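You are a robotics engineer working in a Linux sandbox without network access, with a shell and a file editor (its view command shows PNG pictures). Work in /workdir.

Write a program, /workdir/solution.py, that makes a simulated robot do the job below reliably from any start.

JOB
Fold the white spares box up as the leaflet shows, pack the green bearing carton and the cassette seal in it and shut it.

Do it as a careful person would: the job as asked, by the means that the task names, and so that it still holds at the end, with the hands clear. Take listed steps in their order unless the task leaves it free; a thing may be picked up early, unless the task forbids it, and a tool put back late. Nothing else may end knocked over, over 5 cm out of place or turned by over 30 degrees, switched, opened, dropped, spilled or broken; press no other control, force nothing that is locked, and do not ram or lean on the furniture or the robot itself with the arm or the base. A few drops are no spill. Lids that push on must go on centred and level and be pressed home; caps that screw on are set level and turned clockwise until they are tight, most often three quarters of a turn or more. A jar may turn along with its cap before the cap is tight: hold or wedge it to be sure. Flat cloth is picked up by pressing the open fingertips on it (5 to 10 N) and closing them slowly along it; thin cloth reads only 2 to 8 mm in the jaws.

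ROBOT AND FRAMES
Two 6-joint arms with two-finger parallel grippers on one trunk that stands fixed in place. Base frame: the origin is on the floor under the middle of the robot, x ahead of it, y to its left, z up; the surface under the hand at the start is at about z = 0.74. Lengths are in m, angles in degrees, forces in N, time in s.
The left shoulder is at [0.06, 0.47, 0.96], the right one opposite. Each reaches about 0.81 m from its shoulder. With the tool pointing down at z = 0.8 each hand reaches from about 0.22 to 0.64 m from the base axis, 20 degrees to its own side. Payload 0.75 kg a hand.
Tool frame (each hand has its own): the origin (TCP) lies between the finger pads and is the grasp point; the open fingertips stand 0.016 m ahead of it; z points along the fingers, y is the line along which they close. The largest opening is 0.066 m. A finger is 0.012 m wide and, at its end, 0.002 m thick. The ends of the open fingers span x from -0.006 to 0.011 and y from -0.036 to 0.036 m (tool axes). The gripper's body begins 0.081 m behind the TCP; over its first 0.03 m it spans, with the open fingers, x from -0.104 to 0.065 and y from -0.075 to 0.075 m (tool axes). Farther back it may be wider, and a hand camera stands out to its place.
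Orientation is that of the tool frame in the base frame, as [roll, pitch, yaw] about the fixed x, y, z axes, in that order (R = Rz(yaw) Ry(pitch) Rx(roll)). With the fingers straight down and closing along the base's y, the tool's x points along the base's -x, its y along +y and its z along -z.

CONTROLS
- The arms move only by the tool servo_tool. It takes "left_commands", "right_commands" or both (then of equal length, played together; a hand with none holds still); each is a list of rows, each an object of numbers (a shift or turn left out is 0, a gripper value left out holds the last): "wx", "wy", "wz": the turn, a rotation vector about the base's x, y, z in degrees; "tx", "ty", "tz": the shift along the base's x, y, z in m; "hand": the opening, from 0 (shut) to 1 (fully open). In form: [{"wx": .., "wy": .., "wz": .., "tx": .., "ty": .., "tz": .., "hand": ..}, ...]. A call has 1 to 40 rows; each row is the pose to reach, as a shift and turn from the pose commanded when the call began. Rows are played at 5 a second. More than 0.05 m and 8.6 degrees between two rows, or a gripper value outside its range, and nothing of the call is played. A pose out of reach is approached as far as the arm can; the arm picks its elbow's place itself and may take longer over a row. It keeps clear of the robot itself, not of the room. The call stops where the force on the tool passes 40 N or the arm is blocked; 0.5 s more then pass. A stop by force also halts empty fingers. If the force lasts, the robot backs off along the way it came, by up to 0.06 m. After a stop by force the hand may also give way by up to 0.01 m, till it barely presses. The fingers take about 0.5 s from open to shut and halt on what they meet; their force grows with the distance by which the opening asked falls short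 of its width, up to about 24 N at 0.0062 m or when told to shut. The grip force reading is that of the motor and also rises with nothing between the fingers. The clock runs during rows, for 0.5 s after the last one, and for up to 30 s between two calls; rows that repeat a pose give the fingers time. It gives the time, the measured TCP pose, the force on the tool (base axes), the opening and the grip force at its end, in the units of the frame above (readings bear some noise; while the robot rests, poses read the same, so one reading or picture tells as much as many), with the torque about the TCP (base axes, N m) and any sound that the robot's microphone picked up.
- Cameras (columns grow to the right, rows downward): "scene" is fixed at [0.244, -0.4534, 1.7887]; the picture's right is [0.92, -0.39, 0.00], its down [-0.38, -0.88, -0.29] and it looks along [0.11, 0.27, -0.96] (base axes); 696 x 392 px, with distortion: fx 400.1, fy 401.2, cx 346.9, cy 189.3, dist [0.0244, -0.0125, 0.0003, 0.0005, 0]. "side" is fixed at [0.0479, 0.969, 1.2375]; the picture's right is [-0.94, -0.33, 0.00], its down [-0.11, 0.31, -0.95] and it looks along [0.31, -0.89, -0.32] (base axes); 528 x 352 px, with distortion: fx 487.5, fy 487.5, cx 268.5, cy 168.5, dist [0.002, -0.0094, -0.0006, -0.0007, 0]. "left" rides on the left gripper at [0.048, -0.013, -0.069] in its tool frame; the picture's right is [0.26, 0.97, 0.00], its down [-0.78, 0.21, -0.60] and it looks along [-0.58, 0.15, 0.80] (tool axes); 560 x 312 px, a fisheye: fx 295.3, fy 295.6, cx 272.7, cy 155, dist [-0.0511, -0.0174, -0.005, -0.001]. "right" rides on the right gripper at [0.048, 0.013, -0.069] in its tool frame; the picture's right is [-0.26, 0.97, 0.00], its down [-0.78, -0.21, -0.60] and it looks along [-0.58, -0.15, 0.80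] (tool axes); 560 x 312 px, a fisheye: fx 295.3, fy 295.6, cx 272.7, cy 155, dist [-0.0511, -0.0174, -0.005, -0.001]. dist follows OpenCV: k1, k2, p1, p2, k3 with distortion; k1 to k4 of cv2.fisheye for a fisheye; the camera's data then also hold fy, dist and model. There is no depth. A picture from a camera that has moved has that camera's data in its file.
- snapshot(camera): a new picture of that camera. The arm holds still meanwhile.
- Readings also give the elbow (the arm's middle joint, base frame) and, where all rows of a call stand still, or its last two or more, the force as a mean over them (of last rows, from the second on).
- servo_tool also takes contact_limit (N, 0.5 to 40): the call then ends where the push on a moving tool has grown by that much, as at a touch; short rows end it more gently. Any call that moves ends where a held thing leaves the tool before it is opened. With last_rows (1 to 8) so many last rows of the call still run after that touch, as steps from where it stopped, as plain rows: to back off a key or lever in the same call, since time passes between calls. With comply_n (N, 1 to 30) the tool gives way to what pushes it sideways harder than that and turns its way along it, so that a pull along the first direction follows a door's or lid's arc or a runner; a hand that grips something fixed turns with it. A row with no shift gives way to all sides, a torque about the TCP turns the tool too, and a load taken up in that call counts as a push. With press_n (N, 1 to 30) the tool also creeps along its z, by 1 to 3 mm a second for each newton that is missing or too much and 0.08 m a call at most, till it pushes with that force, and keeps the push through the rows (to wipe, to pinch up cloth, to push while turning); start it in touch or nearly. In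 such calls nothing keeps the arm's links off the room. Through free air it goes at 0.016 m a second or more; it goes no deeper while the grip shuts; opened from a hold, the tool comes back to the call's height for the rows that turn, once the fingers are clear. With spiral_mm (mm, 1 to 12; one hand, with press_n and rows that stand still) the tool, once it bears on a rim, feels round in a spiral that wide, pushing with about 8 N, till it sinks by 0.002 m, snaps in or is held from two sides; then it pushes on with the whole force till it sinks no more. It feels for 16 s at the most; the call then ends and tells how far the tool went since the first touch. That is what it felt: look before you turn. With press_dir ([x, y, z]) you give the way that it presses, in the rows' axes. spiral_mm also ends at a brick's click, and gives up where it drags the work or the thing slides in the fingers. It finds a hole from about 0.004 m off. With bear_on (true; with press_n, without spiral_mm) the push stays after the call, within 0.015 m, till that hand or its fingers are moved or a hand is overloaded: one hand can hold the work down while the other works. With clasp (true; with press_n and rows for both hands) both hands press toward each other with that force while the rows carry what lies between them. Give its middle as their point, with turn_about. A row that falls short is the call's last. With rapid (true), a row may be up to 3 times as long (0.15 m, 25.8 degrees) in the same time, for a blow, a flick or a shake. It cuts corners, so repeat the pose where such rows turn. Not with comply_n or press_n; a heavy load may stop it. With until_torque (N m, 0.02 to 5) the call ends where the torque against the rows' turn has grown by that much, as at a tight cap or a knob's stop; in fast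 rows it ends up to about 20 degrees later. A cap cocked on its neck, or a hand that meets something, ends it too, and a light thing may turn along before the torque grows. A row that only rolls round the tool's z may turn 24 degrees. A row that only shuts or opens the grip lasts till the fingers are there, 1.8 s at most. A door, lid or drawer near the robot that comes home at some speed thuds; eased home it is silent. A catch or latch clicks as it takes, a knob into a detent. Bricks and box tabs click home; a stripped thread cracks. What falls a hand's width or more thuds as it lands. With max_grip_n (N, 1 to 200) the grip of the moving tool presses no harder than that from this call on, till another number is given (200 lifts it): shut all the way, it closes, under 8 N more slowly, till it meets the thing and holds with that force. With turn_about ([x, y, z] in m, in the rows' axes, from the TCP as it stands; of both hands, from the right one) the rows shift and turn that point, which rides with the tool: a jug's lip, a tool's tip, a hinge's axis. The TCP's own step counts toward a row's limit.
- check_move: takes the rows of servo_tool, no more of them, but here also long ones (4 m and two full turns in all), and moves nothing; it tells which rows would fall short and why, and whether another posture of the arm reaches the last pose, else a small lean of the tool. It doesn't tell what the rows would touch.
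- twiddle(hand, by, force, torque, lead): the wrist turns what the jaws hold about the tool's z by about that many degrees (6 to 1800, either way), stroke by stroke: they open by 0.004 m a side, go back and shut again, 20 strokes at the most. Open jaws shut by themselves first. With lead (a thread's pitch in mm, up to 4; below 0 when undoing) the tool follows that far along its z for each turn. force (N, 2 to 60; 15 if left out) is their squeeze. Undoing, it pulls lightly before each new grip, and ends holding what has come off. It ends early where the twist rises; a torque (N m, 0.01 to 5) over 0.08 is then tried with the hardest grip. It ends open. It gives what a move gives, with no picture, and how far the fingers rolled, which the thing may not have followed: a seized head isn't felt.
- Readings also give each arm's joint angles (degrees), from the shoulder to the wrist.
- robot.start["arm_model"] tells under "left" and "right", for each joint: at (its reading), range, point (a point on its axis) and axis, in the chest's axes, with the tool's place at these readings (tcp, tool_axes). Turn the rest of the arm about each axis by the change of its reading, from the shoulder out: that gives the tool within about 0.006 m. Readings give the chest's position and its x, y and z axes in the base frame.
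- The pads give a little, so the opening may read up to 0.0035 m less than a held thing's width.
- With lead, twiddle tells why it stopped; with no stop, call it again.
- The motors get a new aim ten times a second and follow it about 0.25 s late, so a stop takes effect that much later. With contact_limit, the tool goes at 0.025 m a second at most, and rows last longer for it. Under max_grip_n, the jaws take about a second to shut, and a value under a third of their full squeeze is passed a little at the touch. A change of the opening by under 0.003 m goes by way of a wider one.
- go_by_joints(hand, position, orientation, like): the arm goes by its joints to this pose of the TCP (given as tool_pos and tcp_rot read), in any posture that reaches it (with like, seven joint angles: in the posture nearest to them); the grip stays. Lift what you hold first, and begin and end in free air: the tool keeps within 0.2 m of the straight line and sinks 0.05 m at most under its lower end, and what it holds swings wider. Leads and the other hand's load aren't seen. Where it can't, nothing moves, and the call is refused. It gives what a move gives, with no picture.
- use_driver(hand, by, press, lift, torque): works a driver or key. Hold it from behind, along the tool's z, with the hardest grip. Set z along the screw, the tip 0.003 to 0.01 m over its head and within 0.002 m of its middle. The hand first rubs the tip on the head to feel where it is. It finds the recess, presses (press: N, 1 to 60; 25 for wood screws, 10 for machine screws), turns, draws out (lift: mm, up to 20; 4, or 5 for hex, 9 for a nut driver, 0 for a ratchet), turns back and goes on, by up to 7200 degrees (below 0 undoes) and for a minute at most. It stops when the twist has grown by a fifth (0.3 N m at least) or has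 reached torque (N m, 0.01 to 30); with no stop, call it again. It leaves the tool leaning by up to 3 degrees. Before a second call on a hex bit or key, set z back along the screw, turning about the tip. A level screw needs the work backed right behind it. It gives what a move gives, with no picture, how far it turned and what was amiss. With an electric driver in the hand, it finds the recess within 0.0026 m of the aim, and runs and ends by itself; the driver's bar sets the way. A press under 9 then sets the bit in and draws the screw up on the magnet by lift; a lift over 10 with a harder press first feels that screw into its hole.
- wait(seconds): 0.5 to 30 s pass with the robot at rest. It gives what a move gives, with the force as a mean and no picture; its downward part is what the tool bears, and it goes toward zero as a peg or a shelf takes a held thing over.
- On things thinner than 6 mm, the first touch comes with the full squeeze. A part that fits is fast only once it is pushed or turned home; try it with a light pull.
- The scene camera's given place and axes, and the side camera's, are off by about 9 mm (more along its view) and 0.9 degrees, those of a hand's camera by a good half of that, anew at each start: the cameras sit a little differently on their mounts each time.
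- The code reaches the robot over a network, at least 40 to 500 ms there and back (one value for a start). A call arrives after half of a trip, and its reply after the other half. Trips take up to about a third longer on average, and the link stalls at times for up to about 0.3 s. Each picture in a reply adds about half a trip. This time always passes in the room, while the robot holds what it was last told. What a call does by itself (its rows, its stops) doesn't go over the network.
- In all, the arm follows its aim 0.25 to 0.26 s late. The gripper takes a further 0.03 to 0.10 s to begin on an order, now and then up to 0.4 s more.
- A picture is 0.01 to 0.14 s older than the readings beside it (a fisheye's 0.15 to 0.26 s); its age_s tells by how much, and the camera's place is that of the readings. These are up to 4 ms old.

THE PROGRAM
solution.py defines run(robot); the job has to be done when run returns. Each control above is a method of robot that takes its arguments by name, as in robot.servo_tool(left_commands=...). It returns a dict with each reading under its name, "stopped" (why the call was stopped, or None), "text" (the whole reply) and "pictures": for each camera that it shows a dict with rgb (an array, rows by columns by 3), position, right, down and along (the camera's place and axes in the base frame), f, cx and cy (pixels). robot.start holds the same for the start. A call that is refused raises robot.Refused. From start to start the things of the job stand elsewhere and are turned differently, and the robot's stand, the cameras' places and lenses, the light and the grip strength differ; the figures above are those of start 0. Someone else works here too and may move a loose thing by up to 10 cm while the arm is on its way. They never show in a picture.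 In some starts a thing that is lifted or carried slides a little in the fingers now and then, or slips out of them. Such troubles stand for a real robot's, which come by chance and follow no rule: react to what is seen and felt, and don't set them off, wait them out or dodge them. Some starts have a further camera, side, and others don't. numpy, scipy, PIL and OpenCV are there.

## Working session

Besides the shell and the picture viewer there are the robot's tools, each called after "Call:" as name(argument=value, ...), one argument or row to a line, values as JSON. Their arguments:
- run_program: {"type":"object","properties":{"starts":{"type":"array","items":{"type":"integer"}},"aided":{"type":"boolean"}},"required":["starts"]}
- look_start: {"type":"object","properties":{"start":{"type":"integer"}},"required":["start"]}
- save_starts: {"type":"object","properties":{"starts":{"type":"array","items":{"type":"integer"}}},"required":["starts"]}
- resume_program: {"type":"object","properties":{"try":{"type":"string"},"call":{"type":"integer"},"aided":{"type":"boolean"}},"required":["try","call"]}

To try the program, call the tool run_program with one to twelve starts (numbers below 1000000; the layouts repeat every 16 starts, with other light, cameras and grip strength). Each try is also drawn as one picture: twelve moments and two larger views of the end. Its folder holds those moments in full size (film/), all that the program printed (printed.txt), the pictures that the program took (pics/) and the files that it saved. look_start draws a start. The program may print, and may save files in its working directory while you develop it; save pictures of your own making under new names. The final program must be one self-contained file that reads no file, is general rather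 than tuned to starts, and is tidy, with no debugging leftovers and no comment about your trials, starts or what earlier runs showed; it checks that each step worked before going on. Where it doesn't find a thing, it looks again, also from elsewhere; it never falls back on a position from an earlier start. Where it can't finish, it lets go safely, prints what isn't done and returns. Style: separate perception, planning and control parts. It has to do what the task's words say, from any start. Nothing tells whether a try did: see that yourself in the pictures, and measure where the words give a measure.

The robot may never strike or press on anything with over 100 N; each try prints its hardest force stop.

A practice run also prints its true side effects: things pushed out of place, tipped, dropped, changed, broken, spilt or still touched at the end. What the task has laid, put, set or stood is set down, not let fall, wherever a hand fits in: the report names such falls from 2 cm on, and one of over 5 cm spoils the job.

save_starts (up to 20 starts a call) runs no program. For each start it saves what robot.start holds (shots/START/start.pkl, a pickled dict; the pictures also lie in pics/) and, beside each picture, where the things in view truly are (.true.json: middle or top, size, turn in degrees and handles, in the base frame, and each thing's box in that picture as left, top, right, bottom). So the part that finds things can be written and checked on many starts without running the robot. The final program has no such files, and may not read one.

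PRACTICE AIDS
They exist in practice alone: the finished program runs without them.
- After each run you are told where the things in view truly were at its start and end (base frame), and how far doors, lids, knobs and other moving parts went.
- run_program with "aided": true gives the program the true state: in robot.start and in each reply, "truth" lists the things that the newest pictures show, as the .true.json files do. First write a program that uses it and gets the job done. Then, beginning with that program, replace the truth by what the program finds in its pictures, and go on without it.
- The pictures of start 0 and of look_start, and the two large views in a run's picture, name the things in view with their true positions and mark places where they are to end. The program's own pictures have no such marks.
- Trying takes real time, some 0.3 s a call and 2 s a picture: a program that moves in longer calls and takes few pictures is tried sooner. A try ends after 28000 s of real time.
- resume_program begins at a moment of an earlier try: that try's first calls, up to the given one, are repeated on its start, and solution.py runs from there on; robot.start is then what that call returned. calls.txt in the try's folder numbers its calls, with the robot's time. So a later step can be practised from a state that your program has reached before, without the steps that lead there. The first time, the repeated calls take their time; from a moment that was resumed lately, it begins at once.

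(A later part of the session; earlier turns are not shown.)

```bash
cd /workdir; for r in 036 037 038 039 040 042; do echo "--- $r"; f=$(ls runs/${r}_*/solution.py 2>/dev/null); [ -n "$f" ] && awk '/^def auto/{p=1} p' $f | tail -n +8; done; cat tmp/x_pack.py; grep -h choose runs/04[0-2]*/printed.txt runs/046*/printed.txt runs/036*/printed.txt| cut -c1-120
```

```text
--- 036
def main(c):
    plan,m=c.plan,c.motion
    for k,v in (('front',89.5),('rim',82),('inner',97),('near',89),('far',89)): c.tracker.expect(k,v,2)
    m.go(right=[Way(m.aim('right')[0]+[0.02,-0.08,0.05])])
    c.travel('right',plan.park('right')); c.travel('left',plan.park('left')); sync(c); save(c,'parked')
    c.raise_back()
    for k,v in (('back',52),('lid',21)): c.tracker.expect(k,v,2)
    sync(c); save(c,'back')
    c.fold_wing('far'); sync(c); c.fold_wing('near'); sync(c); save(c,'wings'); c.fold_flap()
run=auto(main,Cell,('035','end'))
--- 037
def main(c):
    plan,m=c.plan,c.motion
    for k,v in (('back',0),('lid',14.4),('flap',1.3)): c.tracker.expect(k,v,2)
    c.raise_back()
    for k,v in (('back',52),('lid',21)): c.tracker.expect(k,v,2)
    sync(c); save(c,'back')
    c.fold_wing('far'); sync(c); c.fold_wing('near'); sync(c); save(c,'wings'); c.fold_flap()
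run=auto(main,Cell,('036','back'))
--- 038
def main(c):
    plan,m=c.plan,c.motion
    m.go(**{h:[plan.park(h)] for h in HANDS})
    c.tracker.x[[0,1,5]]=[.45,-.15,0]
    rng=np.random.default_rng(int(abs(m.robot.start['left_tool_pos'][0])*1e4)); D=[]
    for h in HANDS:
        arm=c.arms[h]; n=0
        while n<90:
            tip=np.array([rng.uniform(.27,.58),rng.uniform(-.2,.25) if h=='left' else rng.uniform(-.55,0),rng.choice([rng.uniform(.80,.84),rng.uniform(.8,1.03)])])
            away=bearing_of(tip-arm.kin.shoulder)
            way=Way(tip,pointing(away+rng.uniform(-140,140),rng.uniform(0,48),away+rng.uniform(-150,150)),rng.choice([0,.066]))
            q=plan.joints(h,way)
            if plan.room(h,q,.066,plan.other_balls(h),{})<14 or np.abs(q-arm.aim)[3:].max()>130: continue
            try: R=plan.route(h,way)
            except GiveUp: continue
            for k in range(2):
                arm.bias[:]=0; before=arm.q.copy()
                if k: 
                    q2=q+rng.choice([-1,1],6)*rng.uniform(.2,2.5,6)*[.6,.6,.6,1.5,1,1.5]
                    R=[Way(*c.tracker.tip_pose(h,q2))]
                else: 
                    before=plan.joints(h,R[-2]) if len(R)>1 else before
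                m.move(speed=.15 if k==0 else .05,spin=35,**{h:R})
                D.append((h=='left',k,*arm.kin.inverse(*arm.told),*arm.q,*before,*arm.aim,arm.width))
            n+=1
        c.travel(h,plan.park(h))
    np.save('sag.npy',np.array(D,float))
run=auto(main,Cell)
"""Fold the white spares box, pack the bearing carton and the cassette seal, and shut the box."""
from itertools import product

import cv2
import numpy as np
from scipy.ndimage import gaussian_filter, map_coordinates
from scipy.spatial.transform import Rotation

# ======================================================================================
# Geometry: frames, the arms, the hands and the cameras
# ======================================================================================

HANDS = ("left", "right")
EX, EY, EZ = np.eye(3)
TABLE_Z = 0.740
TIP_AHEAD = 0.016
FULL_OPEN = 0.066


class GiveUp(Exception):
    """The job cannot be carried on."""


def unit(v):
    v = np.asarray(v, float)
    return v / np.linalg.norm(v, axis=-1, keepdims=True)


def from_rotvec(w):
    return Rotation.from_rotvec(w, degrees=True).as_matrix()


def to_rotvec(R):
    return Rotation.from_matrix(R).as_rotvec(degrees=True)


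def turn(axis, degrees):
    return from_rotvec(unit(axis) * degrees)


def rot_y(degrees):
    c, s = np.cos(np.radians(degrees)), np.sin(np.radians(degrees))
    return np.array([[c, 0, s], [0, 1, 0], [-s, 0, c]])


def rot_z(degrees):
    c, s = np.cos(np.radians(degrees)), np.sin(np.radians(degrees))
    return np.array([[c, -s, 0], [s, c, 0], [0, 0, 1]])


def wrap(degrees):
    return (degrees + 180) % 360 - 180


def nearest_rotation(M):
    U, _, V = np.linalg.svd(M)
    return U @ V


def pointing(yaw, tilt=0.0, toward=0.0):
    """Fingers down, turned by `yaw`, then leant by `tilt` so that they point to the bearing `toward`."""
    return rot_z(toward) @ rot_y(-tilt) @ rot_z(yaw - toward) @ rot_y(180)


class Kinematics:
    """An arm with a ball wrist. Angles: bearing, upper arm from upright, elbow bend, roll, pitch, roll."""

    def __init__(self, model, chest):
        point = np.array(model["point"]) + chest
        self.shoulder = point[1]
        self.upper = np.linalg.norm(point[3] - point[1])
        self.fore = np.linalg.norm(point[5] - point[3])
        self.hand = np.linalg.norm(np.array(model["tcp"]) + chest - point[5])

    def forward(self, q):
        """TCP, tool axes, and a point and the direction of each joint's axis."""
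        R1 = rot_z(q[0])
        R3 = R1 @ rot_y(q[1] + q[2])
        R4 = R3 @ rot_z(q[3])
        R = R4 @ rot_y(q[4]) @ rot_z(q[5])
        elbow = self.shoulder + R1 @ rot_y(q[1])[:, 2] * self.upper
        wrist = elbow + R3[:, 2] * self.fore
        points = np.array([self.shoulder, self.shoulder, elbow, wrist, wrist, wrist])
        axes = np.array([EZ, R1[:, 1], R1[:, 1], R3[:, 2], R4[:, 1], R[:, 2]])
        return wrist + R[:, 2] * self.hand, R, points, axes

    def inverse(self, tcp, R):
        d = tcp - R[:, 2] * self.hand - self.shoulder
        cosine = (d @ d - self.upper ** 2 - self.fore ** 2) / (2 * self.upper * self.fore)
        bend = np.arccos(np.clip(cosine, -1, 1))
        upper = np.arctan2(np.hypot(d[0], d[1]), d[2]) - np.arctan2(
            self.fore * np.sin(bend), self.upper + self.fore * np.cos(bend))
        q = np.degrees([np.arctan2(d[1], d[0]), upper, bend])
        W = (rot_z(q[0]) @ rot_y(q[1] + q[2])).T @ R
        return np.r_[q, np.degrees([np.arctan2(W[1, 2], W[0, 2]), np.arccos(np.clip(W[2, 2], -1, 1)),
                                    np.arctan2(W[2, 1], -W[2, 0])])]

    @staticmethod
    def margin(q):
        """Degrees left to the nearest joint limit or singular posture."""
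        return min(77 - q[1], q[2] - 18, 155 - q[2], 150 - abs(q[3]), q[4] - 12, 121 - q[4], 168 - abs(q[5]))

    def levers(self, q):
        """Lever of the hand's weight about each joint."""
        _, R, points, axes = self.forward(q)
        return -np.cross(axes, points[4] + 0.08 * R[:, 2] - points)[:, 2]


def camera_mount(hand):
    """Place and axes of a hand's camera in its tool frame."""
    s = -1 if hand == "left" else 1
    right, along = unit([-0.26 * s, 0.97, 0]), unit([-0.58, -0.15 * s, 0.80])
    return np.array([0.048, 0.013 * s, -0.069]), nearest_rotation(np.c_[right, np.cross(along, right), along])


def finger_hull(side, width):
    """Corners of one finger in the tool frame."""
    sections = [(16, -4.8, 4.8, 0, 2), (-40, -25, 22, 5, 24), (-60, -27, 26, 2, 25), (-81, -27, 26, 2, 25)]
    return np.array([(x, side * (500 * width + y), z) for z, x0, x1, y0, y1 in sections
                     for x in (x0, x1) for y in (y0, y1)]) / 1000


def finger_points(depth):
    """Corners of the shut fingers' last `depth`, in the tool's axes, from the point between their tips."""
    hulls = [finger_hull(side, 0.0) for side in (-1, 1)]
    rings = [hull[:4] + (hull[4:8] - hull[:4]) * u for hull in hulls for u in (0, depth / 0.056)]
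    return np.vstack(rings) - TIP_AHEAD * EZ


def hand_balls(hand, width):
    """Balls (x, y, z, radius) in the tool frame that cover the hand."""
    balls = [(0, s * (500 * width + y), z, r) for s in (-1, 1)
             for y, z, r in ((1, 12, 6), (3, 2, 10), (7, -12, 15), (12, -32, 22), (14, -60, 26))]
    balls += [(x, y, -96, 22) for x in (-14, 14) for y in (-58, -29, 0, 29, 58)]
    balls += [(0, 0, z, 36) for z in (-125, -160, -195)]
    balls += [(-97, 0, -112, 33), (-55, 0, -132, 24), (54, -13 if hand == "left" else 13, -78, 17)]
    return np.array(balls, float) / 1000


class Camera:
    """A picture with its lens and its place."""

    def __init__(self, picture):
        self.rgb = np.asarray(picture["rgb"])
        self.place = np.array(picture["position"], float)
        self.axes = nearest_rotation(np.c_[picture["right"], picture["down"], picture["along"]])
        self.focal = np.array([picture["f"], picture.get("fy", picture["f"])], float)
        self.centre = np.array([picture["cx"], picture["cy"]], float)
        self.dist = np.array(picture.get("dist", [0] * 5), float)
        self.fisheye = picture.get("model") == "fisheye"

    def project(self, points):
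        X, k = (np.asarray(points) - self.place) @ self.axes, self.dist
        if self.fisheye:
            r = np.hypot(X[..., 0], X[..., 1]) + 1e-12
            angle = np.arctan2(r, X[..., 2])
            a2 = np.minimum(angle, 1.3) ** 2
            bent = angle * (1 + a2 * (k[0] + a2 * (k[1] + a2 * (k[2] + a2 * k[3]))))
            return X[..., :2] * (bent / r)[..., None] * self.focal + self.centre
        x, y = (X[..., i] / np.maximum(X[..., 2], 1e-3) for i in (0, 1))
        r2 = np.minimum(x * x + y * y, 2)
        gain = 1 + r2 * (k[0] + r2 * (k[1] + r2 * k[4]))
        return np.stack([x * gain + 2 * k[2] * x * y + k[3] * (r2 + 2 * x * x),
                         y * gain + k[2] * (r2 + 2 * y * y) + 2 * k[3] * x * y], -1) * self.focal + self.centre

    def rays(self, pixels):
        """Unit directions, in the base frame, of an (n, 2) array of pixels."""
        K = np.array([[self.focal[0], 0, self.centre[0]], [0, self.focal[1], self.centre[1]], [0, 0, 1]])
        undistort = cv2.fisheye.undistortPoints if self.fisheye else cv2.undistortPoints
        flat = undistort(np.ascontiguousarray(pixels, float).reshape(-1, 1, 2), K, self.dist).reshape(-1, 2)
        return unit(np.c_[flat, np.ones(len(flat))]) @ self.axes.T

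    def on_plane(self, pixels, z):
        d = self.rays(pixels)
        return self.place + d * ((z - self.place[2]) / d[:, 2])[:, None]

    def normals(self, points, tangents, outward):
        """Pixels of edge points, and the unit normals of those edges in the picture."""
        pixels = self.project(points)
        along = self.project(points + 1e-3 * tangents) - pixels
        normal = unit(np.c_[-along[:, 1], along[:, 0]] + 1e-12)
        side = ((self.project(points + 1e-3 * outward) - pixels) * normal).sum(1)
        return pixels, normal * np.where(side < 0, -1, 1)[:, None]

    def gradient(self, points, normal):
        """How far a pixel moves along `normal` for each metre that its point moves."""
        pixels = self.project(points)
        return np.stack([((self.project(points + 1e-4 * e) - pixels) * normal).sum(1) for e in np.eye(3)], 1) / 1e-4


# ======================================================================================
# The box: panels and creases. Box frame: origin in the middle of the floor panel, x to the far
# side wall, y to the double front wall, z up from the middle of the card.
# ======================================================================================

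CARD = 0.0027


class Panel:
    """A convex piece of the blank (mm), hinged to its parent along the first side of its outline."""

    def __init__(self, parent, pivot, axis, outline):
        self.parent = parent
        self.pivot = np.array([*pivot, 0.0]) / 1000
        self.axis = np.array([*axis, 0.0])
        self.outline = np.c_[np.array(outline) / 1000, np.zeros(len(outline))]
        self.sides = np.roll(self.outline, -1, 0) - self.outline
        normals = unit(np.cross(self.sides, EZ))
        self.normals = normals * np.sign(((self.outline - self.outline.mean(0)) * normals).sum(1))[:, None]
        self.limits = (self.normals * self.outline).sum(1)


def make_panels():
    def band(parent, y0, y1, half0, half1, sense):
        return Panel(parent, (0, y0), (sense, 0), [(-half0, y0), (half0, y0), (half1, y1), (-half1, y1)])

    panels = {"floor": band(None, -101.5, 101.5, 96.5, 96.5, 1),
              "front": band("floor", 101.5, 152, 97, 97, 1),
              "rim": band("front", 152, 158, 94, 94, 1),
              "inner": band("rim", 158, 205.5, 94, 91.5, 1),
              "back": band("floor", -101.5, -152, 96.5, 96.5, -1),
              "lid": band("back", -152, -344, 92, 92, -1),
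              "flap": band("lid", -344, -387, 86, 76, -1)}
    for s, side in ((1, "far"), (-1, "near")):
        def mirrored(points):
            return [(s * x, y) for x, y in points]
        panels[side] = Panel("floor", (s * 96.5, 0), (0, -s),
                             mirrored([(96.5, -98), (96.5, 98), (146.5, 98), (146.5, -98)]))
        for e, end in ((1, "front"), (-1, "back")):
            ear = [(99.5, 98), (144.5, 98), (144.5, 135), (135, 157), (99.5, 157)]
            panels[f"{side} {end} ear"] = Panel(side, (0, e * 98), (e, 0), mirrored([(x, e * y) for x, y in ear]))
        wing = [(92, -338), (92, -160), (103, -163), (114, -171), (125, -186), (134, -206), (134, -323)]
        panels[f"{side} wing"] = Panel("lid", (s * 92, 0), (0, -s), mirrored(wing))
    return panels


PANELS = make_panels()
CREASES = [name for name in PANELS if name != "floor"]


def panel_frames(angles, R=np.eye(3), t=np.zeros(3)):
    """For each panel the rotation and shift that take it from the flat blank to its folded place."""
    frames = {"floor": (R, t)}
    for name in CREASES:
        panel = PANELS[name]
        R0, t0 = frames[panel.parent]
        fold = turn(panel.axis, angles.get(name, 0.0))
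        frames[name] = (R0 @ fold, t0 + R0 @ (panel.pivot - fold @ panel.pivot))
    return frames


def first_hit(frames, origin, directions):
    """Distance along each ray to the nearest panel (inf where there is none), and that panel's number."""
    nearest, which = np.full(len(directions), np.inf), np.full(len(directions), -1)
    for number, (name, (R, t)) in enumerate(frames.items()):
        o, d = (origin - t) @ R, directions @ R
        reach = -o[2] / np.where(np.abs(d[:, 2]) < 1e-9, 1e-9, d[:, 2])
        spot = o + d * reach[:, None]
        hit = (reach > 0) & (reach < nearest) & (spot @ PANELS[name].normals.T <= PANELS[name].limits).all(1)
        nearest[hit], which[hit] = reach[hit], number
    return nearest, which


def make_features():
    """Points on the blank's cut edges, creases and slots: panel, kind, place, direction, outward normal."""
    rows = []

    def add(name, kind, start, side, normal):
        length = np.linalg.norm(side)
        for u in np.arange(0.004, length - 0.002, 0.005):
            rows.append((name, kind, start + side * u / length, side / length, normal))

    for name in CREASES:
        panel = PANELS[name]
        for i, (start, side, normal) in enumerate(zip(panel.outline, panel.sides, panel.normals)):
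            carries_child = i == 2 and name in ("front", "rim", "back") or name == "lid" or (
                name in ("far", "near") and i != 2)
            if i == 0 or not carries_child:
                add(name, "crease" if i == 0 else "cut", start, side, normal)
    for s in (-1, 1):
        add("floor", "slot", np.array([s * 0.035, 0.094, 0]), EX * s * 0.036, EY)
    names, kinds, points, tangents, normals = map(np.array, zip(*rows))
    tabs = (names == "inner") & (normals[:, 1] > 0.9) & (np.abs(np.abs(points[:, 0]) - 0.053) < 0.017)
< truncated lines 333-2862 >
        inward, options, depth = plan.axes() @ EY, [], 0.028
        rest = [tracker.angle(name) for name in ("back", "lid", "flap")]
        for yaw, roll, last in product((0, 180), (0, -8, 8), (42, 34, 26)):
            stages = [rest, (8, 15, 2), (17, 15, 4), (27, 15, 5), *[(back, 15, 0) for back in (40, 53, 66, 79, 91)], (91, last, 0)]
            ways = []
            for back, lid, flap in stages:
                face, t = tracker.frames(back=back, lid=lid, flap=flap)["flap"]
                tilt = min(90 - back - lid - flap, 43)
                R, width = plan.lean(yaw, tilt, 90, roll), 0.05 * (90 - back - lid - flap - tilt) / 30
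                edge = face @ [0, -0.387, 0] + t
                ways.append(Way(edge + depth * R[:, 2] + width / 2 * R[:, 1] * np.sign(R[:, 1] @ inward), R, min(width, FULL_OPEN)))
            options.append((abs(roll) / 3 + (42 - last) / 4, ways, [(way, {}) for way in ways[::-3] + ways[:1]]))
        ways = plan.choose("right", options, [None])
        below = Way(ways[0].tip - 0.008 * EZ, ways[0].R, FULL_OPEN)
        self.travel("right", Way(below.tip - 0.045 * inward, below.R, FULL_OPEN), 0.003)
        for part in ([below] + ways[:2], ways[2:4], ways[4:7], ways[7:9], ways[9:]):
            motion.move(speed=0.07, right=part)
            self.note("up", ["right"])
        motion.call("wait", seconds=5)
        motion.move(speed=0.1, right=[*ways[:4:-1], Way(width=0.04), Way()])
        self.let_go("right", by=-0.05 * ways[5].R[:, 2])
        self.note("free")

    def bend(self, crease, grips, stages):
        """Grip a panel of the standing lid, and turn it through stages (back wall, lid, the panel's crease)."""
        plan, motion, tracker = self.plan, self.motion, self.tracker
        rest, options = [tracker.angle(name) for name in ("back", "lid", crease)], []
        for (cost, spot, bearing), flip, (extra, path) in product(grips, (1, -1), enumerate(stages)):
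            along = rot_z(bearing) @ EX
            axes, ways = np.c_[np.cross(flip * EZ, along), flip * EZ, along], []
            corners = np.array([rest, *path], float)
            for back, lid, angle in np.vstack([np.linspace(a, b, 4, endpoint=False) for a, b in zip(corners, corners[1:])] + [corners[-1]]):
                face, t = tracker.frames(**{"back": back, "lid": lid, crease: angle})[crease]
                ways.append(Way(face @ [*spot, 0] / 1000 + t, face @ axes, 0.0))
            outside = Way(ways[0].tip - 0.055 * ways[0].R[:, 2], ways[0].R, 0.05)
            options.append((cost + extra, [outside, *ways], [(way, {}) for way in [outside, *ways[::2]]]))
        outside, *ways = plan.choose("right", options)
        self.travel("right", outside, 0.003)
        motion.move(speed=0.07, right=[Way(ways[0].tip), Way(width=0.0), Way(), Way()])
        self.note("grip", ["right"])
        for first in range(1, len(ways), 4):
            motion.move(speed=0.08, right=ways[first:first + 4])
            self.note("bend", ["right"])
        motion.call("wait", seconds=5)
        angle = 0.6 * stages[0][-1][2]
        tracker.expect(crease, angle, 8)
        face, t = tracker.frames()[crease]
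        last, (face0, t0) = ways[0], tracker.frames(**{crease: rest[2]})[crease]
        motion.move(speed=0.08, right=[*ways[-2:-4:-1], Way(face @ face0.T @ (last.tip - t0) + t, face @ face0.T @ last.R),
                                       Way(width=0.035), Way()])
        self.note("open", ["right"])
        self.let_go("right", by=-0.055 * motion.pose("right")[1][:, 2])
        self.note("free", ["right"])

    def fold_wing(self, side):
        s = 1 if side == "far" else -1
        grips = [(abs(lean - 20) / 5, (s * (116 - lean / 5), -304), 90 + s * lean) for lean in (10, 20, 30)]
        self.bend(side + " wing", grips, [[(back, lid, 30), (back, lid, 75), (back, lid, 122)]
                                          for back, lid in ((60, 28), (52, 22), (68, 35), (45, 15))])

    def fold_flap(self):
        grips = [(abs(x) / 30 + abs(lean) / 5, (x, -357), 90 + lean) for x in (0, -30, 30) for lean in (0, -15, 15)]
        self.bend("flap", grips, [[(45, 15, 45), (30, 3, 85), (back, 0, 135 - back)] for back in (22, 28)])
# ---- development aids
import pickle, time
np.set_printoptions(precision=4,suppress=True,linewidth=170)
TRUE={'front wall':'front','wall top':'rim','inner wall':'inner','back wall':'back','lid':'lid','lid flap':'flap','left side':'far','right side':'near','left front ear':'far front ear','right front ear':'near front ear','left back ear':'far back ear','right back ear':'near back ear','left lid wing':'far wing','right lid wing':'near wing'}
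def things(o):
    t=o.get('truth',[]); return t['things'] if isinstance(t,dict) else t
def true_angles(o): return {TRUE[t['name'][17:]]:t['now'] for t in things(o) if t['name'][17:] in TRUE}
def true_box(o):
    for t in things(o):
        if t['name']=='white spares box': return np.array([*t['centre'],wrap(t['yaw']-180),t['tilt']])
def short(n): return ''.join(w[0] for w in n.split()) if ' ' in n else n
def overlay(tr,cam,scale=1):
    im=cv2.resize(cam.rgb[...,::-1].copy(),None,fx=scale,fy=scale,interpolation=cv2.INTER_CUBIC)
    idx,px,mark,w=cam.marks
    for u,a,m in zip(px,cam.agree,mark): cv2.circle(im,tuple(((u+.5)*scale-.5).round().astype(int)),1,{'outline':(0,255,0),'line':(255,255,0),'shade':(255,0,0)}[m] if a else (0,0,255),-1 if scale>1 else 0)
    return im
class Logged:
    def __init__(s,robot,n=0): s.r=robot; s.start=robot.start; s.Refused=robot.Refused; s.n=n; s.log=[]
    def __getattr__(s,name):
        def f(**k):
            o=getattr(s.r,name)(**k); s.n+=1
            if name!='check_move' and (o.get('stopped') or any(w in o['text'] for w in('sound','reach','heard','click'))): print('   !',s.n,(o.get('stopped') or '')[:80],[l[:90] for l in o['text'].split('\n') if not l.startswith(('left_','right_','chest','time','stop')) and 'joints allow' not in l])
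            return o
        return f
import glob,os
_fit=Tracker.fit_box
VERB=[1]
def _fit2(s,cam,reach,without=()):
    r=_fit(s,cam,reach,without)
    if VERB[0]:
        n=CUR[0].motion.robot.n if CUR else 0
        if VERB[0]>1 or r[1]<0.6: print(f'   {n} fit {cam.name} {r[0]} {r[1]:.2f}')
        cv2.imwrite(f'ov_{n:03d}_{cam.name}.jpg',overlay(s,cam,2))
    return r
Tracker.fit_box=_fit2
CUR=[]
def save(c,tag):
    rb=c.motion.robot; rep=c.motion.reply; c.motion.robot=c.motion.reply=None
    pickle.dump((c,rb.n),open(f'ck_{tag}.pkl','wb')); c.motion.robot,c.motion.reply=rb,rep; print(f'== {tag} at call {rb.n}')
class _U(pickle.Unpickler):
    def find_class(s,m,n): return globals()[n] if n in globals() and not m.startswith(('numpy','scipy','builtins')) else super().find_class(m,n)
def _dumps_ok():
    import sys,types
    m=Tracker.__module__
    if m not in sys.modules or not hasattr(sys.modules[m],'Tracker'):
        mod=types.ModuleType('solx'); mod.__dict__.update(globals()); sys.modules['solx']=mod
        for v in list(globals().values()):
            if isinstance(v,type) and v.__module__==m: v.__module__='solx'
def begin(robot,cls,ck=None):
    _dumps_ok(); CUR.clear()
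    if ck:
        run_,tag=ck; c,n=_U(open(glob.glob(f'/workdir/runs/{run_}*/ck_{tag}.pkl')[0],'rb')).load(); c.__class__=cls
        c.motion.robot=Logged(robot,n); c.motion.reply=robot.start
    else: c=cls(Logged(robot))
    CUR.append(c); return c
def where(c,tag='',hands=HANDS):
    s=f'{c.motion.robot.n:3d} {tag}'
    for h in hands:
        p=c.plan.local(c.motion.pose(h)[0]); a=c.plan.local(c.motion.aim(h)[0]); s+=f' | {h[0]} {p.round(1)} e{(p-a).round(1)} F{c.arms[h].force.round()} w{c.arms[h].width*1e3:.0f}'
    A=true_angles(c.motion.reply); b=true_box(c.motion.reply)
    if A: s+=' '+' '.join(f'{short(k)}={v:.0f}' for k,v in sorted(A.items()) if abs(v)>1.6)+(f' [{b[0]*1e3:.0f} {b[1]*1e3:.0f} {b[2]*1e3:.0f} {b[3]:.0f} {b[4]:.0f}]' if b is not None else '')
    print(s)
def tell(c,tag='',cam='scene'):
    o=c.motion.call('snapshot',camera=cam); A=true_angles(o); b=true_box(o)
    print(f'{c.motion.robot.n:3d} {tag} TRUE',{short(k):v for k,v in sorted(A.items()) if abs(v)>1.6},b); return A,b
def gap(c,L,R,wl=0.,wr=FULL_OPEN):
    B=[]
    for h,(tip,Rm),w in(('left',L,wl),('right',R,wr)):
        b=hand_balls(h,w); B.append(np.c_[tip+(b[:,:3]-[0,0,TIP_AHEAD])@Rm.T,b[:,3]])
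    return (np.linalg.norm(B[0][:,None,:3]-B[1][None,:,:3],axis=2)-B[0][:,None,3]-B[1][None,:,3]).min()
def sync(c,cam='scene'):
    A,b=tell(c,'sync',cam)
    if not hasattr(c,'off'): c.off=c.tracker.x[[0,1,5]]-b[[0,1,3]]; print('   offset',c.off)
    c.tracker.x[[0,1,5]]=b[[0,1,3]]+c.off
    for k,v in A.items(): c.tracker.expect(k,v,1)
Cell.note=lambda c,tag,hands=HANDS: where(c,tag,hands)
_choose=Planner.choose
def _choose2(s,hand,options,*a,**k):
    t=time.time()
    try: r=_choose(s,hand,options,*a,**k)
    except GiveUp:
        print('    choose',hand,'failed',s.least_room)
        other=np.vstack([s.other_balls(hand,w) for w in (a[0] if a else k.get('others',(None,)))])
        res=sorted(((min(rs:=[s.room(hand,s.joints(hand,w),w.width,other,f,True) for w,f in p]),i,rs,p) for i,(_,_,p) in enumerate(options)),key=lambda e:-e[0])
        for _,i,rs,p in res[:3]:
            j=int(np.argmin(rs)); print('      option',i,np.round(rs),'worst q',s.joints(hand,p[j][0]).round(),'tip',s.local(p[j][0].tip).round())
        raise
    w=s.least_room
    if callable(r): r0=r; d=r.__defaults__; print(f'    choose {hand} room {w:.0f} {d}'); return r
    way=r if isinstance(r,Way) else r[0] if isinstance(r,(list,tuple)) and isinstance(r[0],Way) else None
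    d=''
    if way is not None:
        R=s.axes().T@way.R; d=f'tip {s.local(way.tip).round()} tilt {np.degrees(np.arccos(-R[2,2])):.0f} to {bearing_of(R[:,2]):.0f} bracket {bearing_of(-R[:,0]):.0f}'
    print(f'    choose {hand} room {w:.0f} {d} ({time.time()-t:.1f}s)'); return r
Planner.choose=_choose2
def auto(fn,cls,ck=None):
    def run(robot):
        c=begin(robot,cls,ck)
        try: fn(c)
        except GiveUp as e: print('GIVEUP',e)
        finally: save(c,'end')
    return run
def main(c):
    plan,m=c.plan,c.motion
    m.go(**{h:[plan.park(h)] for h in HANDS})
    c.tracker.x[[0,1,5]]=[.45,-.15,0]
    rng=np.random.default_rng(int(abs(m.robot.start['left_tool_pos'][0])*1e4)); D=[]
    for h in HANDS:
        arm=c.arms[h]; n=0
        while n<90:
            tip=np.array([rng.uniform(.27,.58),rng.uniform(-.2,.25) if h=='left' else rng.uniform(-.55,0),rng.choice([rng.uniform(.80,.84),rng.uniform(.8,1.03)])])
            away=bearing_of(tip-arm.kin.shoulder)
            way=Way(tip,pointing(away+rng.uniform(-140,140),rng.uniform(0,48),away+rng.uniform(-150,150)),rng.choice([0,.066]))
            q=plan.joints(h,way)
            if plan.room(h,q,.066,plan.other_balls(h),{})<14 or np.abs(q-arm.aim)[3:].max()>130: continue
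            try: R=plan.route(h,way)
            except GiveUp: continue
            for k in range(2):
                arm.bias[:]=0; before=arm.q.copy()
                if k: 
                    q2=q+rng.choice([-1,1],6)*rng.uniform(.2,2.5,6)*[.6,.6,.6,1.5,1,1.5]
                    R=[Way(*c.tracker.tip_pose(h,q2))]
                else: 
                    before=plan.joints(h,R[-2]) if len(R)>1 else before
                m.move(speed=.15 if k==0 else .05,spin=35,**{h:R})
                D.append((h=='left',k,*arm.kin.inverse(*arm.told),*arm.q,*before,*arm.aim,arm.width))
            n+=1
        c.travel(h,plan.park(h))
    np.save('sag.npy',np.array(D,float))
run=auto(main,Cell)
--- 039
def main(c):
    plan,m=c.plan,c.motion
    c.fold_wing('far',145,30); sync(c); c.fold_wing('near',145,1); sync(c)
run=auto(main,Cell,('037','back'))
--- 040
def main(c):
    plan,m=c.plan,c.motion
    c.tracker.expect('far wing',71.3,1)
    c.fold_wing('far',158,10); sync(c); c.fold_wing('near',158,10); sync(c)
run=auto(main,Cell,('039','end'))
--- 042
class Item:
    def __init__(s,c,yaw,square): s.centre,s.yaw,s.square,s.foot=np.array(c),yaw,square,.744
def main(c):
    plan,m=c.plan,c.motion
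    c.tracker.expect('far wing',90,1)
    c.fold_flap(); [c.tracker.expect(k,v,2) for k,v in (('back',45),('lid',27),('flap',54))]; sync(c); save(c,'flap')
    c.let_go('left',by=.08*EZ); c.travel('left',plan.park('left')); c.shift_box(np.array([.345,-.135,20])); c.travel('right',plan.park('right')); sync(c)
    off=np.r_[c.off[:2],0]
    c.pack(Item([.436,.18,.752]+off,0,False),[(15,-15),(20,-8),(25,0)])
    c.pack(Item([.411,.088,.754]+off,-12+c.off[2],True),[(-18,48)])
    c.travel('left',plan.park('left')); sync(c); save(c,'packed')
    c.lower_lid(); sync(c); save(c,'cup')
run=auto(main,Cell,('040','end'))
class Item:
    def __init__(s,c,yaw,square): s.centre,s.yaw,s.square,s.foot=np.array(c),yaw,square,.744
def main(c):
    plan,m=c.plan,c.motion
    c.tracker.expect('far wing',90,1)
    c.fold_flap(); c.tracker.expect('back',25,2); sync(c); save(c,'flap')
    c.let_go('left',by=.08*EZ); c.travel('right',plan.park('right'))
    off=np.r_[c.off[:2],0]
    c.pack(Item([.411,.088,.754]+off,-12+c.off[2],True),[(36,20),(36,5),(30,35)])
    c.pack(Item([.436,.18,.752]+off,0,False),[(-38,25),(-38,10),(-38,35)])
    c.travel('left',plan.park('left')); sync(c); save(c,'packed')
    c.lower_lid(); save(c,'cup'); c.tuck_flap()
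run=auto(main,Cell,('040','end'))
    choose right room 12 tip [ 108. -169.  238.] tilt 11 to -144 bracket 73 (0.0s)
    choose right room 12 tip [-105. -196.  228.] tilt 7 to -1 bracket 103 (0.0s)
    choose right room 12 tip [   0. -282.  246.] tilt 47 to 90 bracket -0 (0.0s)
    choose right room 7 tip [ 97. -20.  19.] tilt 4 to -180 bracket -90 (0.0s)
    choose left room 6 tip [184. 248.  10.] tilt 35 to -88 bracket -88 (0.2s)
    choose left room 10 tip [134. 173.   8.] tilt 16 to -32 bracket -32 (0.0s)
    choose right room 3 tip [   0. -220.   21.] tilt 45 to 90 bracket -0 (0.0s)
    choose left room -4 tip [  0. 105.  32.] tilt 32 to -90 bracket 0 (0.0s)
    choose left room 6 tip [-20.  79. 105.] tilt 20 to -4 bracket -0 (0.0s)
    choose right room 12 tip [  16. -281.  244.] tilt 49 to 70 bracket -11 (0.3s)
    choose right room 7 tip [ 97. -20.  19.] tilt 4 to 180 bracket 90 (0.0s)
    choose left room 3 tip [190. 258.  10.] tilt 35 to -88 bracket -88 (0.2s)
    choose left room 7 tip [140. 182.   8.] tilt 16 to -32 bracket -32 (0.0s)
    choose right room 12 tip [   0. -184.   39.] tilt 47 to 90 bracket -0 (0.0s)
    choose left room -2 tip [  0. 105.  32.] tilt 32 to -90 bracket 0 (0.0s)
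    choose right room 12 tip [   0. -184.   42.] tilt 46 to 90 bracket -0 (0.0s)
    choose left room 8 tip [  0. 134.  27.] tilt 30 to -112 bracket 0 (0.0s)
    choose left room 7 tip [-20.  61. 161.] tilt 25 to -38 bracket 0 (0.0s)
    choose right room 12 tip [  -0. -355.    7.] tilt 12 to 90 bracket -0 (0.0s)
    choose left room 5 tip [-6. 28.  5.] tilt 30 to -44 bracket 175 (0.4s)
    choose right failed -65.80479813619154
```

```bash
cd /workdir; cut -c1-230 runs/046*/printed.txt | head -40; cut -c1-200 runs/036*/printed.txt | head -12
```

```text
    choose right room 12 tip [   0. -184.   42.] tilt 46 to 90 bracket -0 (0.0s)
    choose left room 8 tip [  0. 134.  27.] tilt 30 to -112 bracket 0 (0.0s)
380 stop | l [  0.6 134.1  27.9] e[0.6 0.1 0.9] F[-4.  8.  3.] w66 | r [-213.5 -367.9  251.7] e[-2.4  0.3  1.7] F[ 0. -0. -0.] w66 back=41 far=88 fbe=84 fw=90 flap=52 front=90 inner=103 near=88 nbe=85 nw=88 rim=76 [350 -135 741 20
383 swing | l [  0.8 132.7  27.4] e[ 0.8 -1.3  0.4] F[-3.  5.  3.] w66 | r [  -1.  -127.5   62.7] e[-1.   1.1 -0.3] F[ 8.  1. -5.] w66 back=73 fbe=88 lid=46 nbe=88 [350 -136 741 20 0]
384 swing | l [  0.8 132.6  27.4] e[ 0.8 -1.4  0.4] F[-3.  5.  3.] w66 | r [ -0.6 -96.   57.3] e[-0.7  1.2  0.6] F[ 3. -1.  4.] w66 back=89 lid=55 [350 -136 741 20 0]
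385 swing | l [  0.9 132.6  27.4] e[ 0.9 -1.4  0.4] F[-3.  5.  3.] w66 | r [ -1.5 -88.3  56.8] e[-1.5 -0.  -0.1] F[ 7. -1. -4.] w52 lid=62 [350 -137 741 20 0]
385 cup | l [  0.9 132.6  27.4] e[ 0.9 -1.4  0.4] F[-3.  5.  3.] w66 | r [ -1.5 -88.3  56.8] e[-1.5 -0.  -0.1] F[ 7. -1. -4.] w52  [350 -137 741 20 0]
386 cup | l [  2.9 173.   37.3] e[ 2.   0.3 -0.1] F[ 4. -7. -5.] w66 | r [ -1.6 -87.3  57.1] e[-1.6  1.   0.2] F[ 7. -1. -6.] w52  [350 -136 741 20 0]
== cup at call 386
    choose left room 7 tip [-20.  61. 161.] tilt 25 to -38 bracket 0 (0.0s)
390 tuck | l [-20.5  63.3 155.5] e[-0.6  2.7 -5.4] F[ 1. -4.  3.] w58 | r [ -1.7 -87.7  58.5] e[-1.7  0.6  1.6] F[-0. -1. -2.] w52 lid=60 [350 -135 741 20 0]
391 tuck | l [-20.8  74.6 119. ] e[-0.9  1.4 -0.4] F[  3. -14.  -1.] w56 | r [ -1.4 -87.5  58.9] e[-1.4  0.8  2.1] F[ 3. -1. -3.] w52 flap=59 lid=68 [350 -135 741 20 0]
392 tuck | l [-20.5  72.5 102.7] e[-0.5  0.1  0.7] F[  3. -11.  -2.] w49 | r [  0.1 -85.6  60. ] e[0.1 2.7 3.1] F[ 4. -1. -3.] w53 flap=79 lid=71 [350 -133 741 20 0]
393 tuck | l [-21.3  69.8  91.5] e[-1.3  0.3  0.7] F[ 2. -7. -2.] w42 | r [  0.7 -84.   60.5] e[0.7 4.3 3.6] F[ 3. -4. -2.] w53 flap=104 lid=76 [349 -131 742 20 0]
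394 tuck | l [-21.2  72.1  79.1] e[-1.3  0.5  0.3] F[ 0. -4. -2.] w42 | r [  0.7 -83.9  60.6] e[0.7 4.4 3.7] F[ 3. -4. -4.] w53 back=87 lid=81 [349 -131 742 20 0]
395 tuck | l [-21.1  75.4  66.1] e[-1.1  1.2 -0.6] F[-2.  3.  6.] w44 | r [  0.7 -83.2  61. ] e[0.7 5.1 4.1] F[ 2. -3. -2.] w53 flap=101 lid=84 [349 -130 742 20 0]
396 tuck | l [-21.9  81.6  67.1] e[-1.9  1.2 -1.8] F[-3.  8.  3.] w48 | r [ -1.3 -85.1  59.4] e[-1.3  3.2  2.6] F[ 3.  1. -3.] w52 flap=91 lid=86 [349 -130 741 19 0]
397 tuck | l [-22.2  87.9  61.5] e[-2.2  1.2  0.5] F[  4. -14.  -3.] w60 | r [ -1.2 -85.2  59.5] e[-1.2  3.1  2.7] F[ 2.  1. -3.] w52 fbe=90 nbe=90 [349 -129 741 19 0]
398 tuck | l [-22.2  89.1  41.6] e[-2.2  1.9  0.4] F[-0. -1.  8.] w59 | r [ -1.2 -85.2  59.6] e[-1.2  3.1  2.8] F[ 2.  0. -3.] w52 flap=86 lid=94 [349 -129 741 19 0]
== tucked at call 398
399 press | l [-23.1  90.5  38.2] e[-3.1  3.2 -3. ] F[ 1. -2. 18.] w61 | r [ -1.1 -85.2  59.7] e[-1.1  3.1  2.9] F[ 2.  1. -3.] w52  [349 -129 741 19 0]
401  TRUE {'back': 87.6, 'far': 89.6, 'flap': 85.3, 'front': 89.6, 'inner': 103.3, 'lid': 94.3, 'near': 89.6, 'nbe': 89.9, 'nw': 88.1, 'rim': 75.7} [ 0.348 -0.129  0.741 19.     0.   ]
402 right off | l [-23.4  90.7  38.2] e[-3.4  3.4 -3. ] F[ 1. -2. 17.] w61 | r [  -1.3 -115.1  100.6] e[-0.5  0.6  0.4] F[-1. -0. -6.] w52  [348 -129 741 19 0]
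404  TRUE {'back': 87.6, 'far': 89.6, 'flap': 85.3, 'front': 89.6, 'inner': 103.3, 'lid': 94.4, 'near': 89.6, 'nbe': 89.8, 'nw': 88.1, 'rim': 75.7} [ 0.348 -0.129  0.741 19.     0.   ]
405 off | l [-23.8  90.6  89. ] e[-0.3 -0.2  0.8] F[ 0. -0. -6.] w59 | r [   0.9 -115.6  103.7] e[1.7 0.1 3.5] F[ 1.  1. -3.] w52  [348 -129 741 19 0]
406  TRUE {'back': 87.6, 'far': 89.6, 'flap': 85.4, 'front': 89.6, 'inner': 103.5, 'lid': 94.4, 'near': 89.6, 'nbe': 89.4, 'nw': 88.1, 'rim': 75.5} [ 0.348 -0.129  0.741 19.     0.   ]
410  TRUE {'back': 87.6, 'nbe': 89.4} [ 0.348 -0.129  0.741 19.     0.   ]
412  TRUE {'back': 87.6, 'nbe': 89.4} [ 0.348 -0.129  0.741 19.     0.   ]
== end at call 412
257 sync TRUE {'fbe': 75.9, 'nbe': 84.1} [ 0.375 -0.138  0.741  7.     0.   ]
== parked at call 257
    choose right room 12 tip [  -0. -355.    7.] tilt 12 to 90 bracket -0 (0.0s)
    choose left room 5 tip [-6. 28.  5.] tilt 30 to -44 bracket 175 (0.4s)
267 in | l [-5.4 29.3  2.9] e[ 0.7  1.6 -2.4] F[ 1.  0. 21.] w0 | r [  -1.1 -353.2    8.3] e[-1.1  1.5  1. ] F[  5. -12.  -5.] w66 far=89 fbe=76 front=90 inner=97 near=89 nbe=84 rim=82 [375 -138 741 7
268 up | r [  -0.8 -352.2   38.1] e[0.3 0.3 0.1] F[-0. -7. -5.] w66 back=2 far=89 fbe=76 front=90 inner=97 lid=4 near=89 nbe=84 rim=82 [375 -138 741 7 0]
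269 up | r [  -0.6 -350.4   69.8] e[ 0.4  0.7 -1.8] F[-5. -4. -0.] w66 back=5 far=89 fbe=76 front=90 inner=97 lid=7 near=89 nbe=84 rim=82 [375 -138 741 7 0]
270 up | r [  -0.5 -341.9  119. ] e[ -0.1 -20.3  -5.6] F[  7. -12.  -1.] w63 back=7 far=89 fbe=76 flap=3 front=90 inner=97 lid=15 near=89 nbe=84 rim=82 [375 -138 741 7 0]
271 up | r [  13.2 -223.1  233.1] e[13.2 -2.4 -7.9] F[ 3. -0. -3.] w25 far=89 fbe=76 front=90 inner=97 lid=14 near=89 nbe=84 rim=82 [377 -136 741 9 0]
272 up | r [ 25.4 -44.2 257.9] e[25.4 -1.4 -8.3] F[-6. -3. -2.] w25 far=89 fbe=76 front=90 inner=97 lid=14 near=89 nbe=84 rim=82 [377 -136 741 9 0]
273 up | r [ 27.   57.1 200.5] e[26.9  2.7 -6.7] F[-8. -8. -2.] w25 far=89 fbe=76 front=90 inner=97 lid=14 near=89 nbe=84 rim=82 [377 -136 741 9 0]
276 free | l [-3.9 31.   3. ] e[ 2.2  3.2 -2.3] F[ 2.  2. 20.] w0 | r [  27.3 -247.6  260.8] e[16.1 -3.1 -9.5] F[ 0.  1. -5.] w25 far=89 fbe=76 front=90 inner=97 lid=14 near=89 nbe=84 rim=82 [377 -136
```

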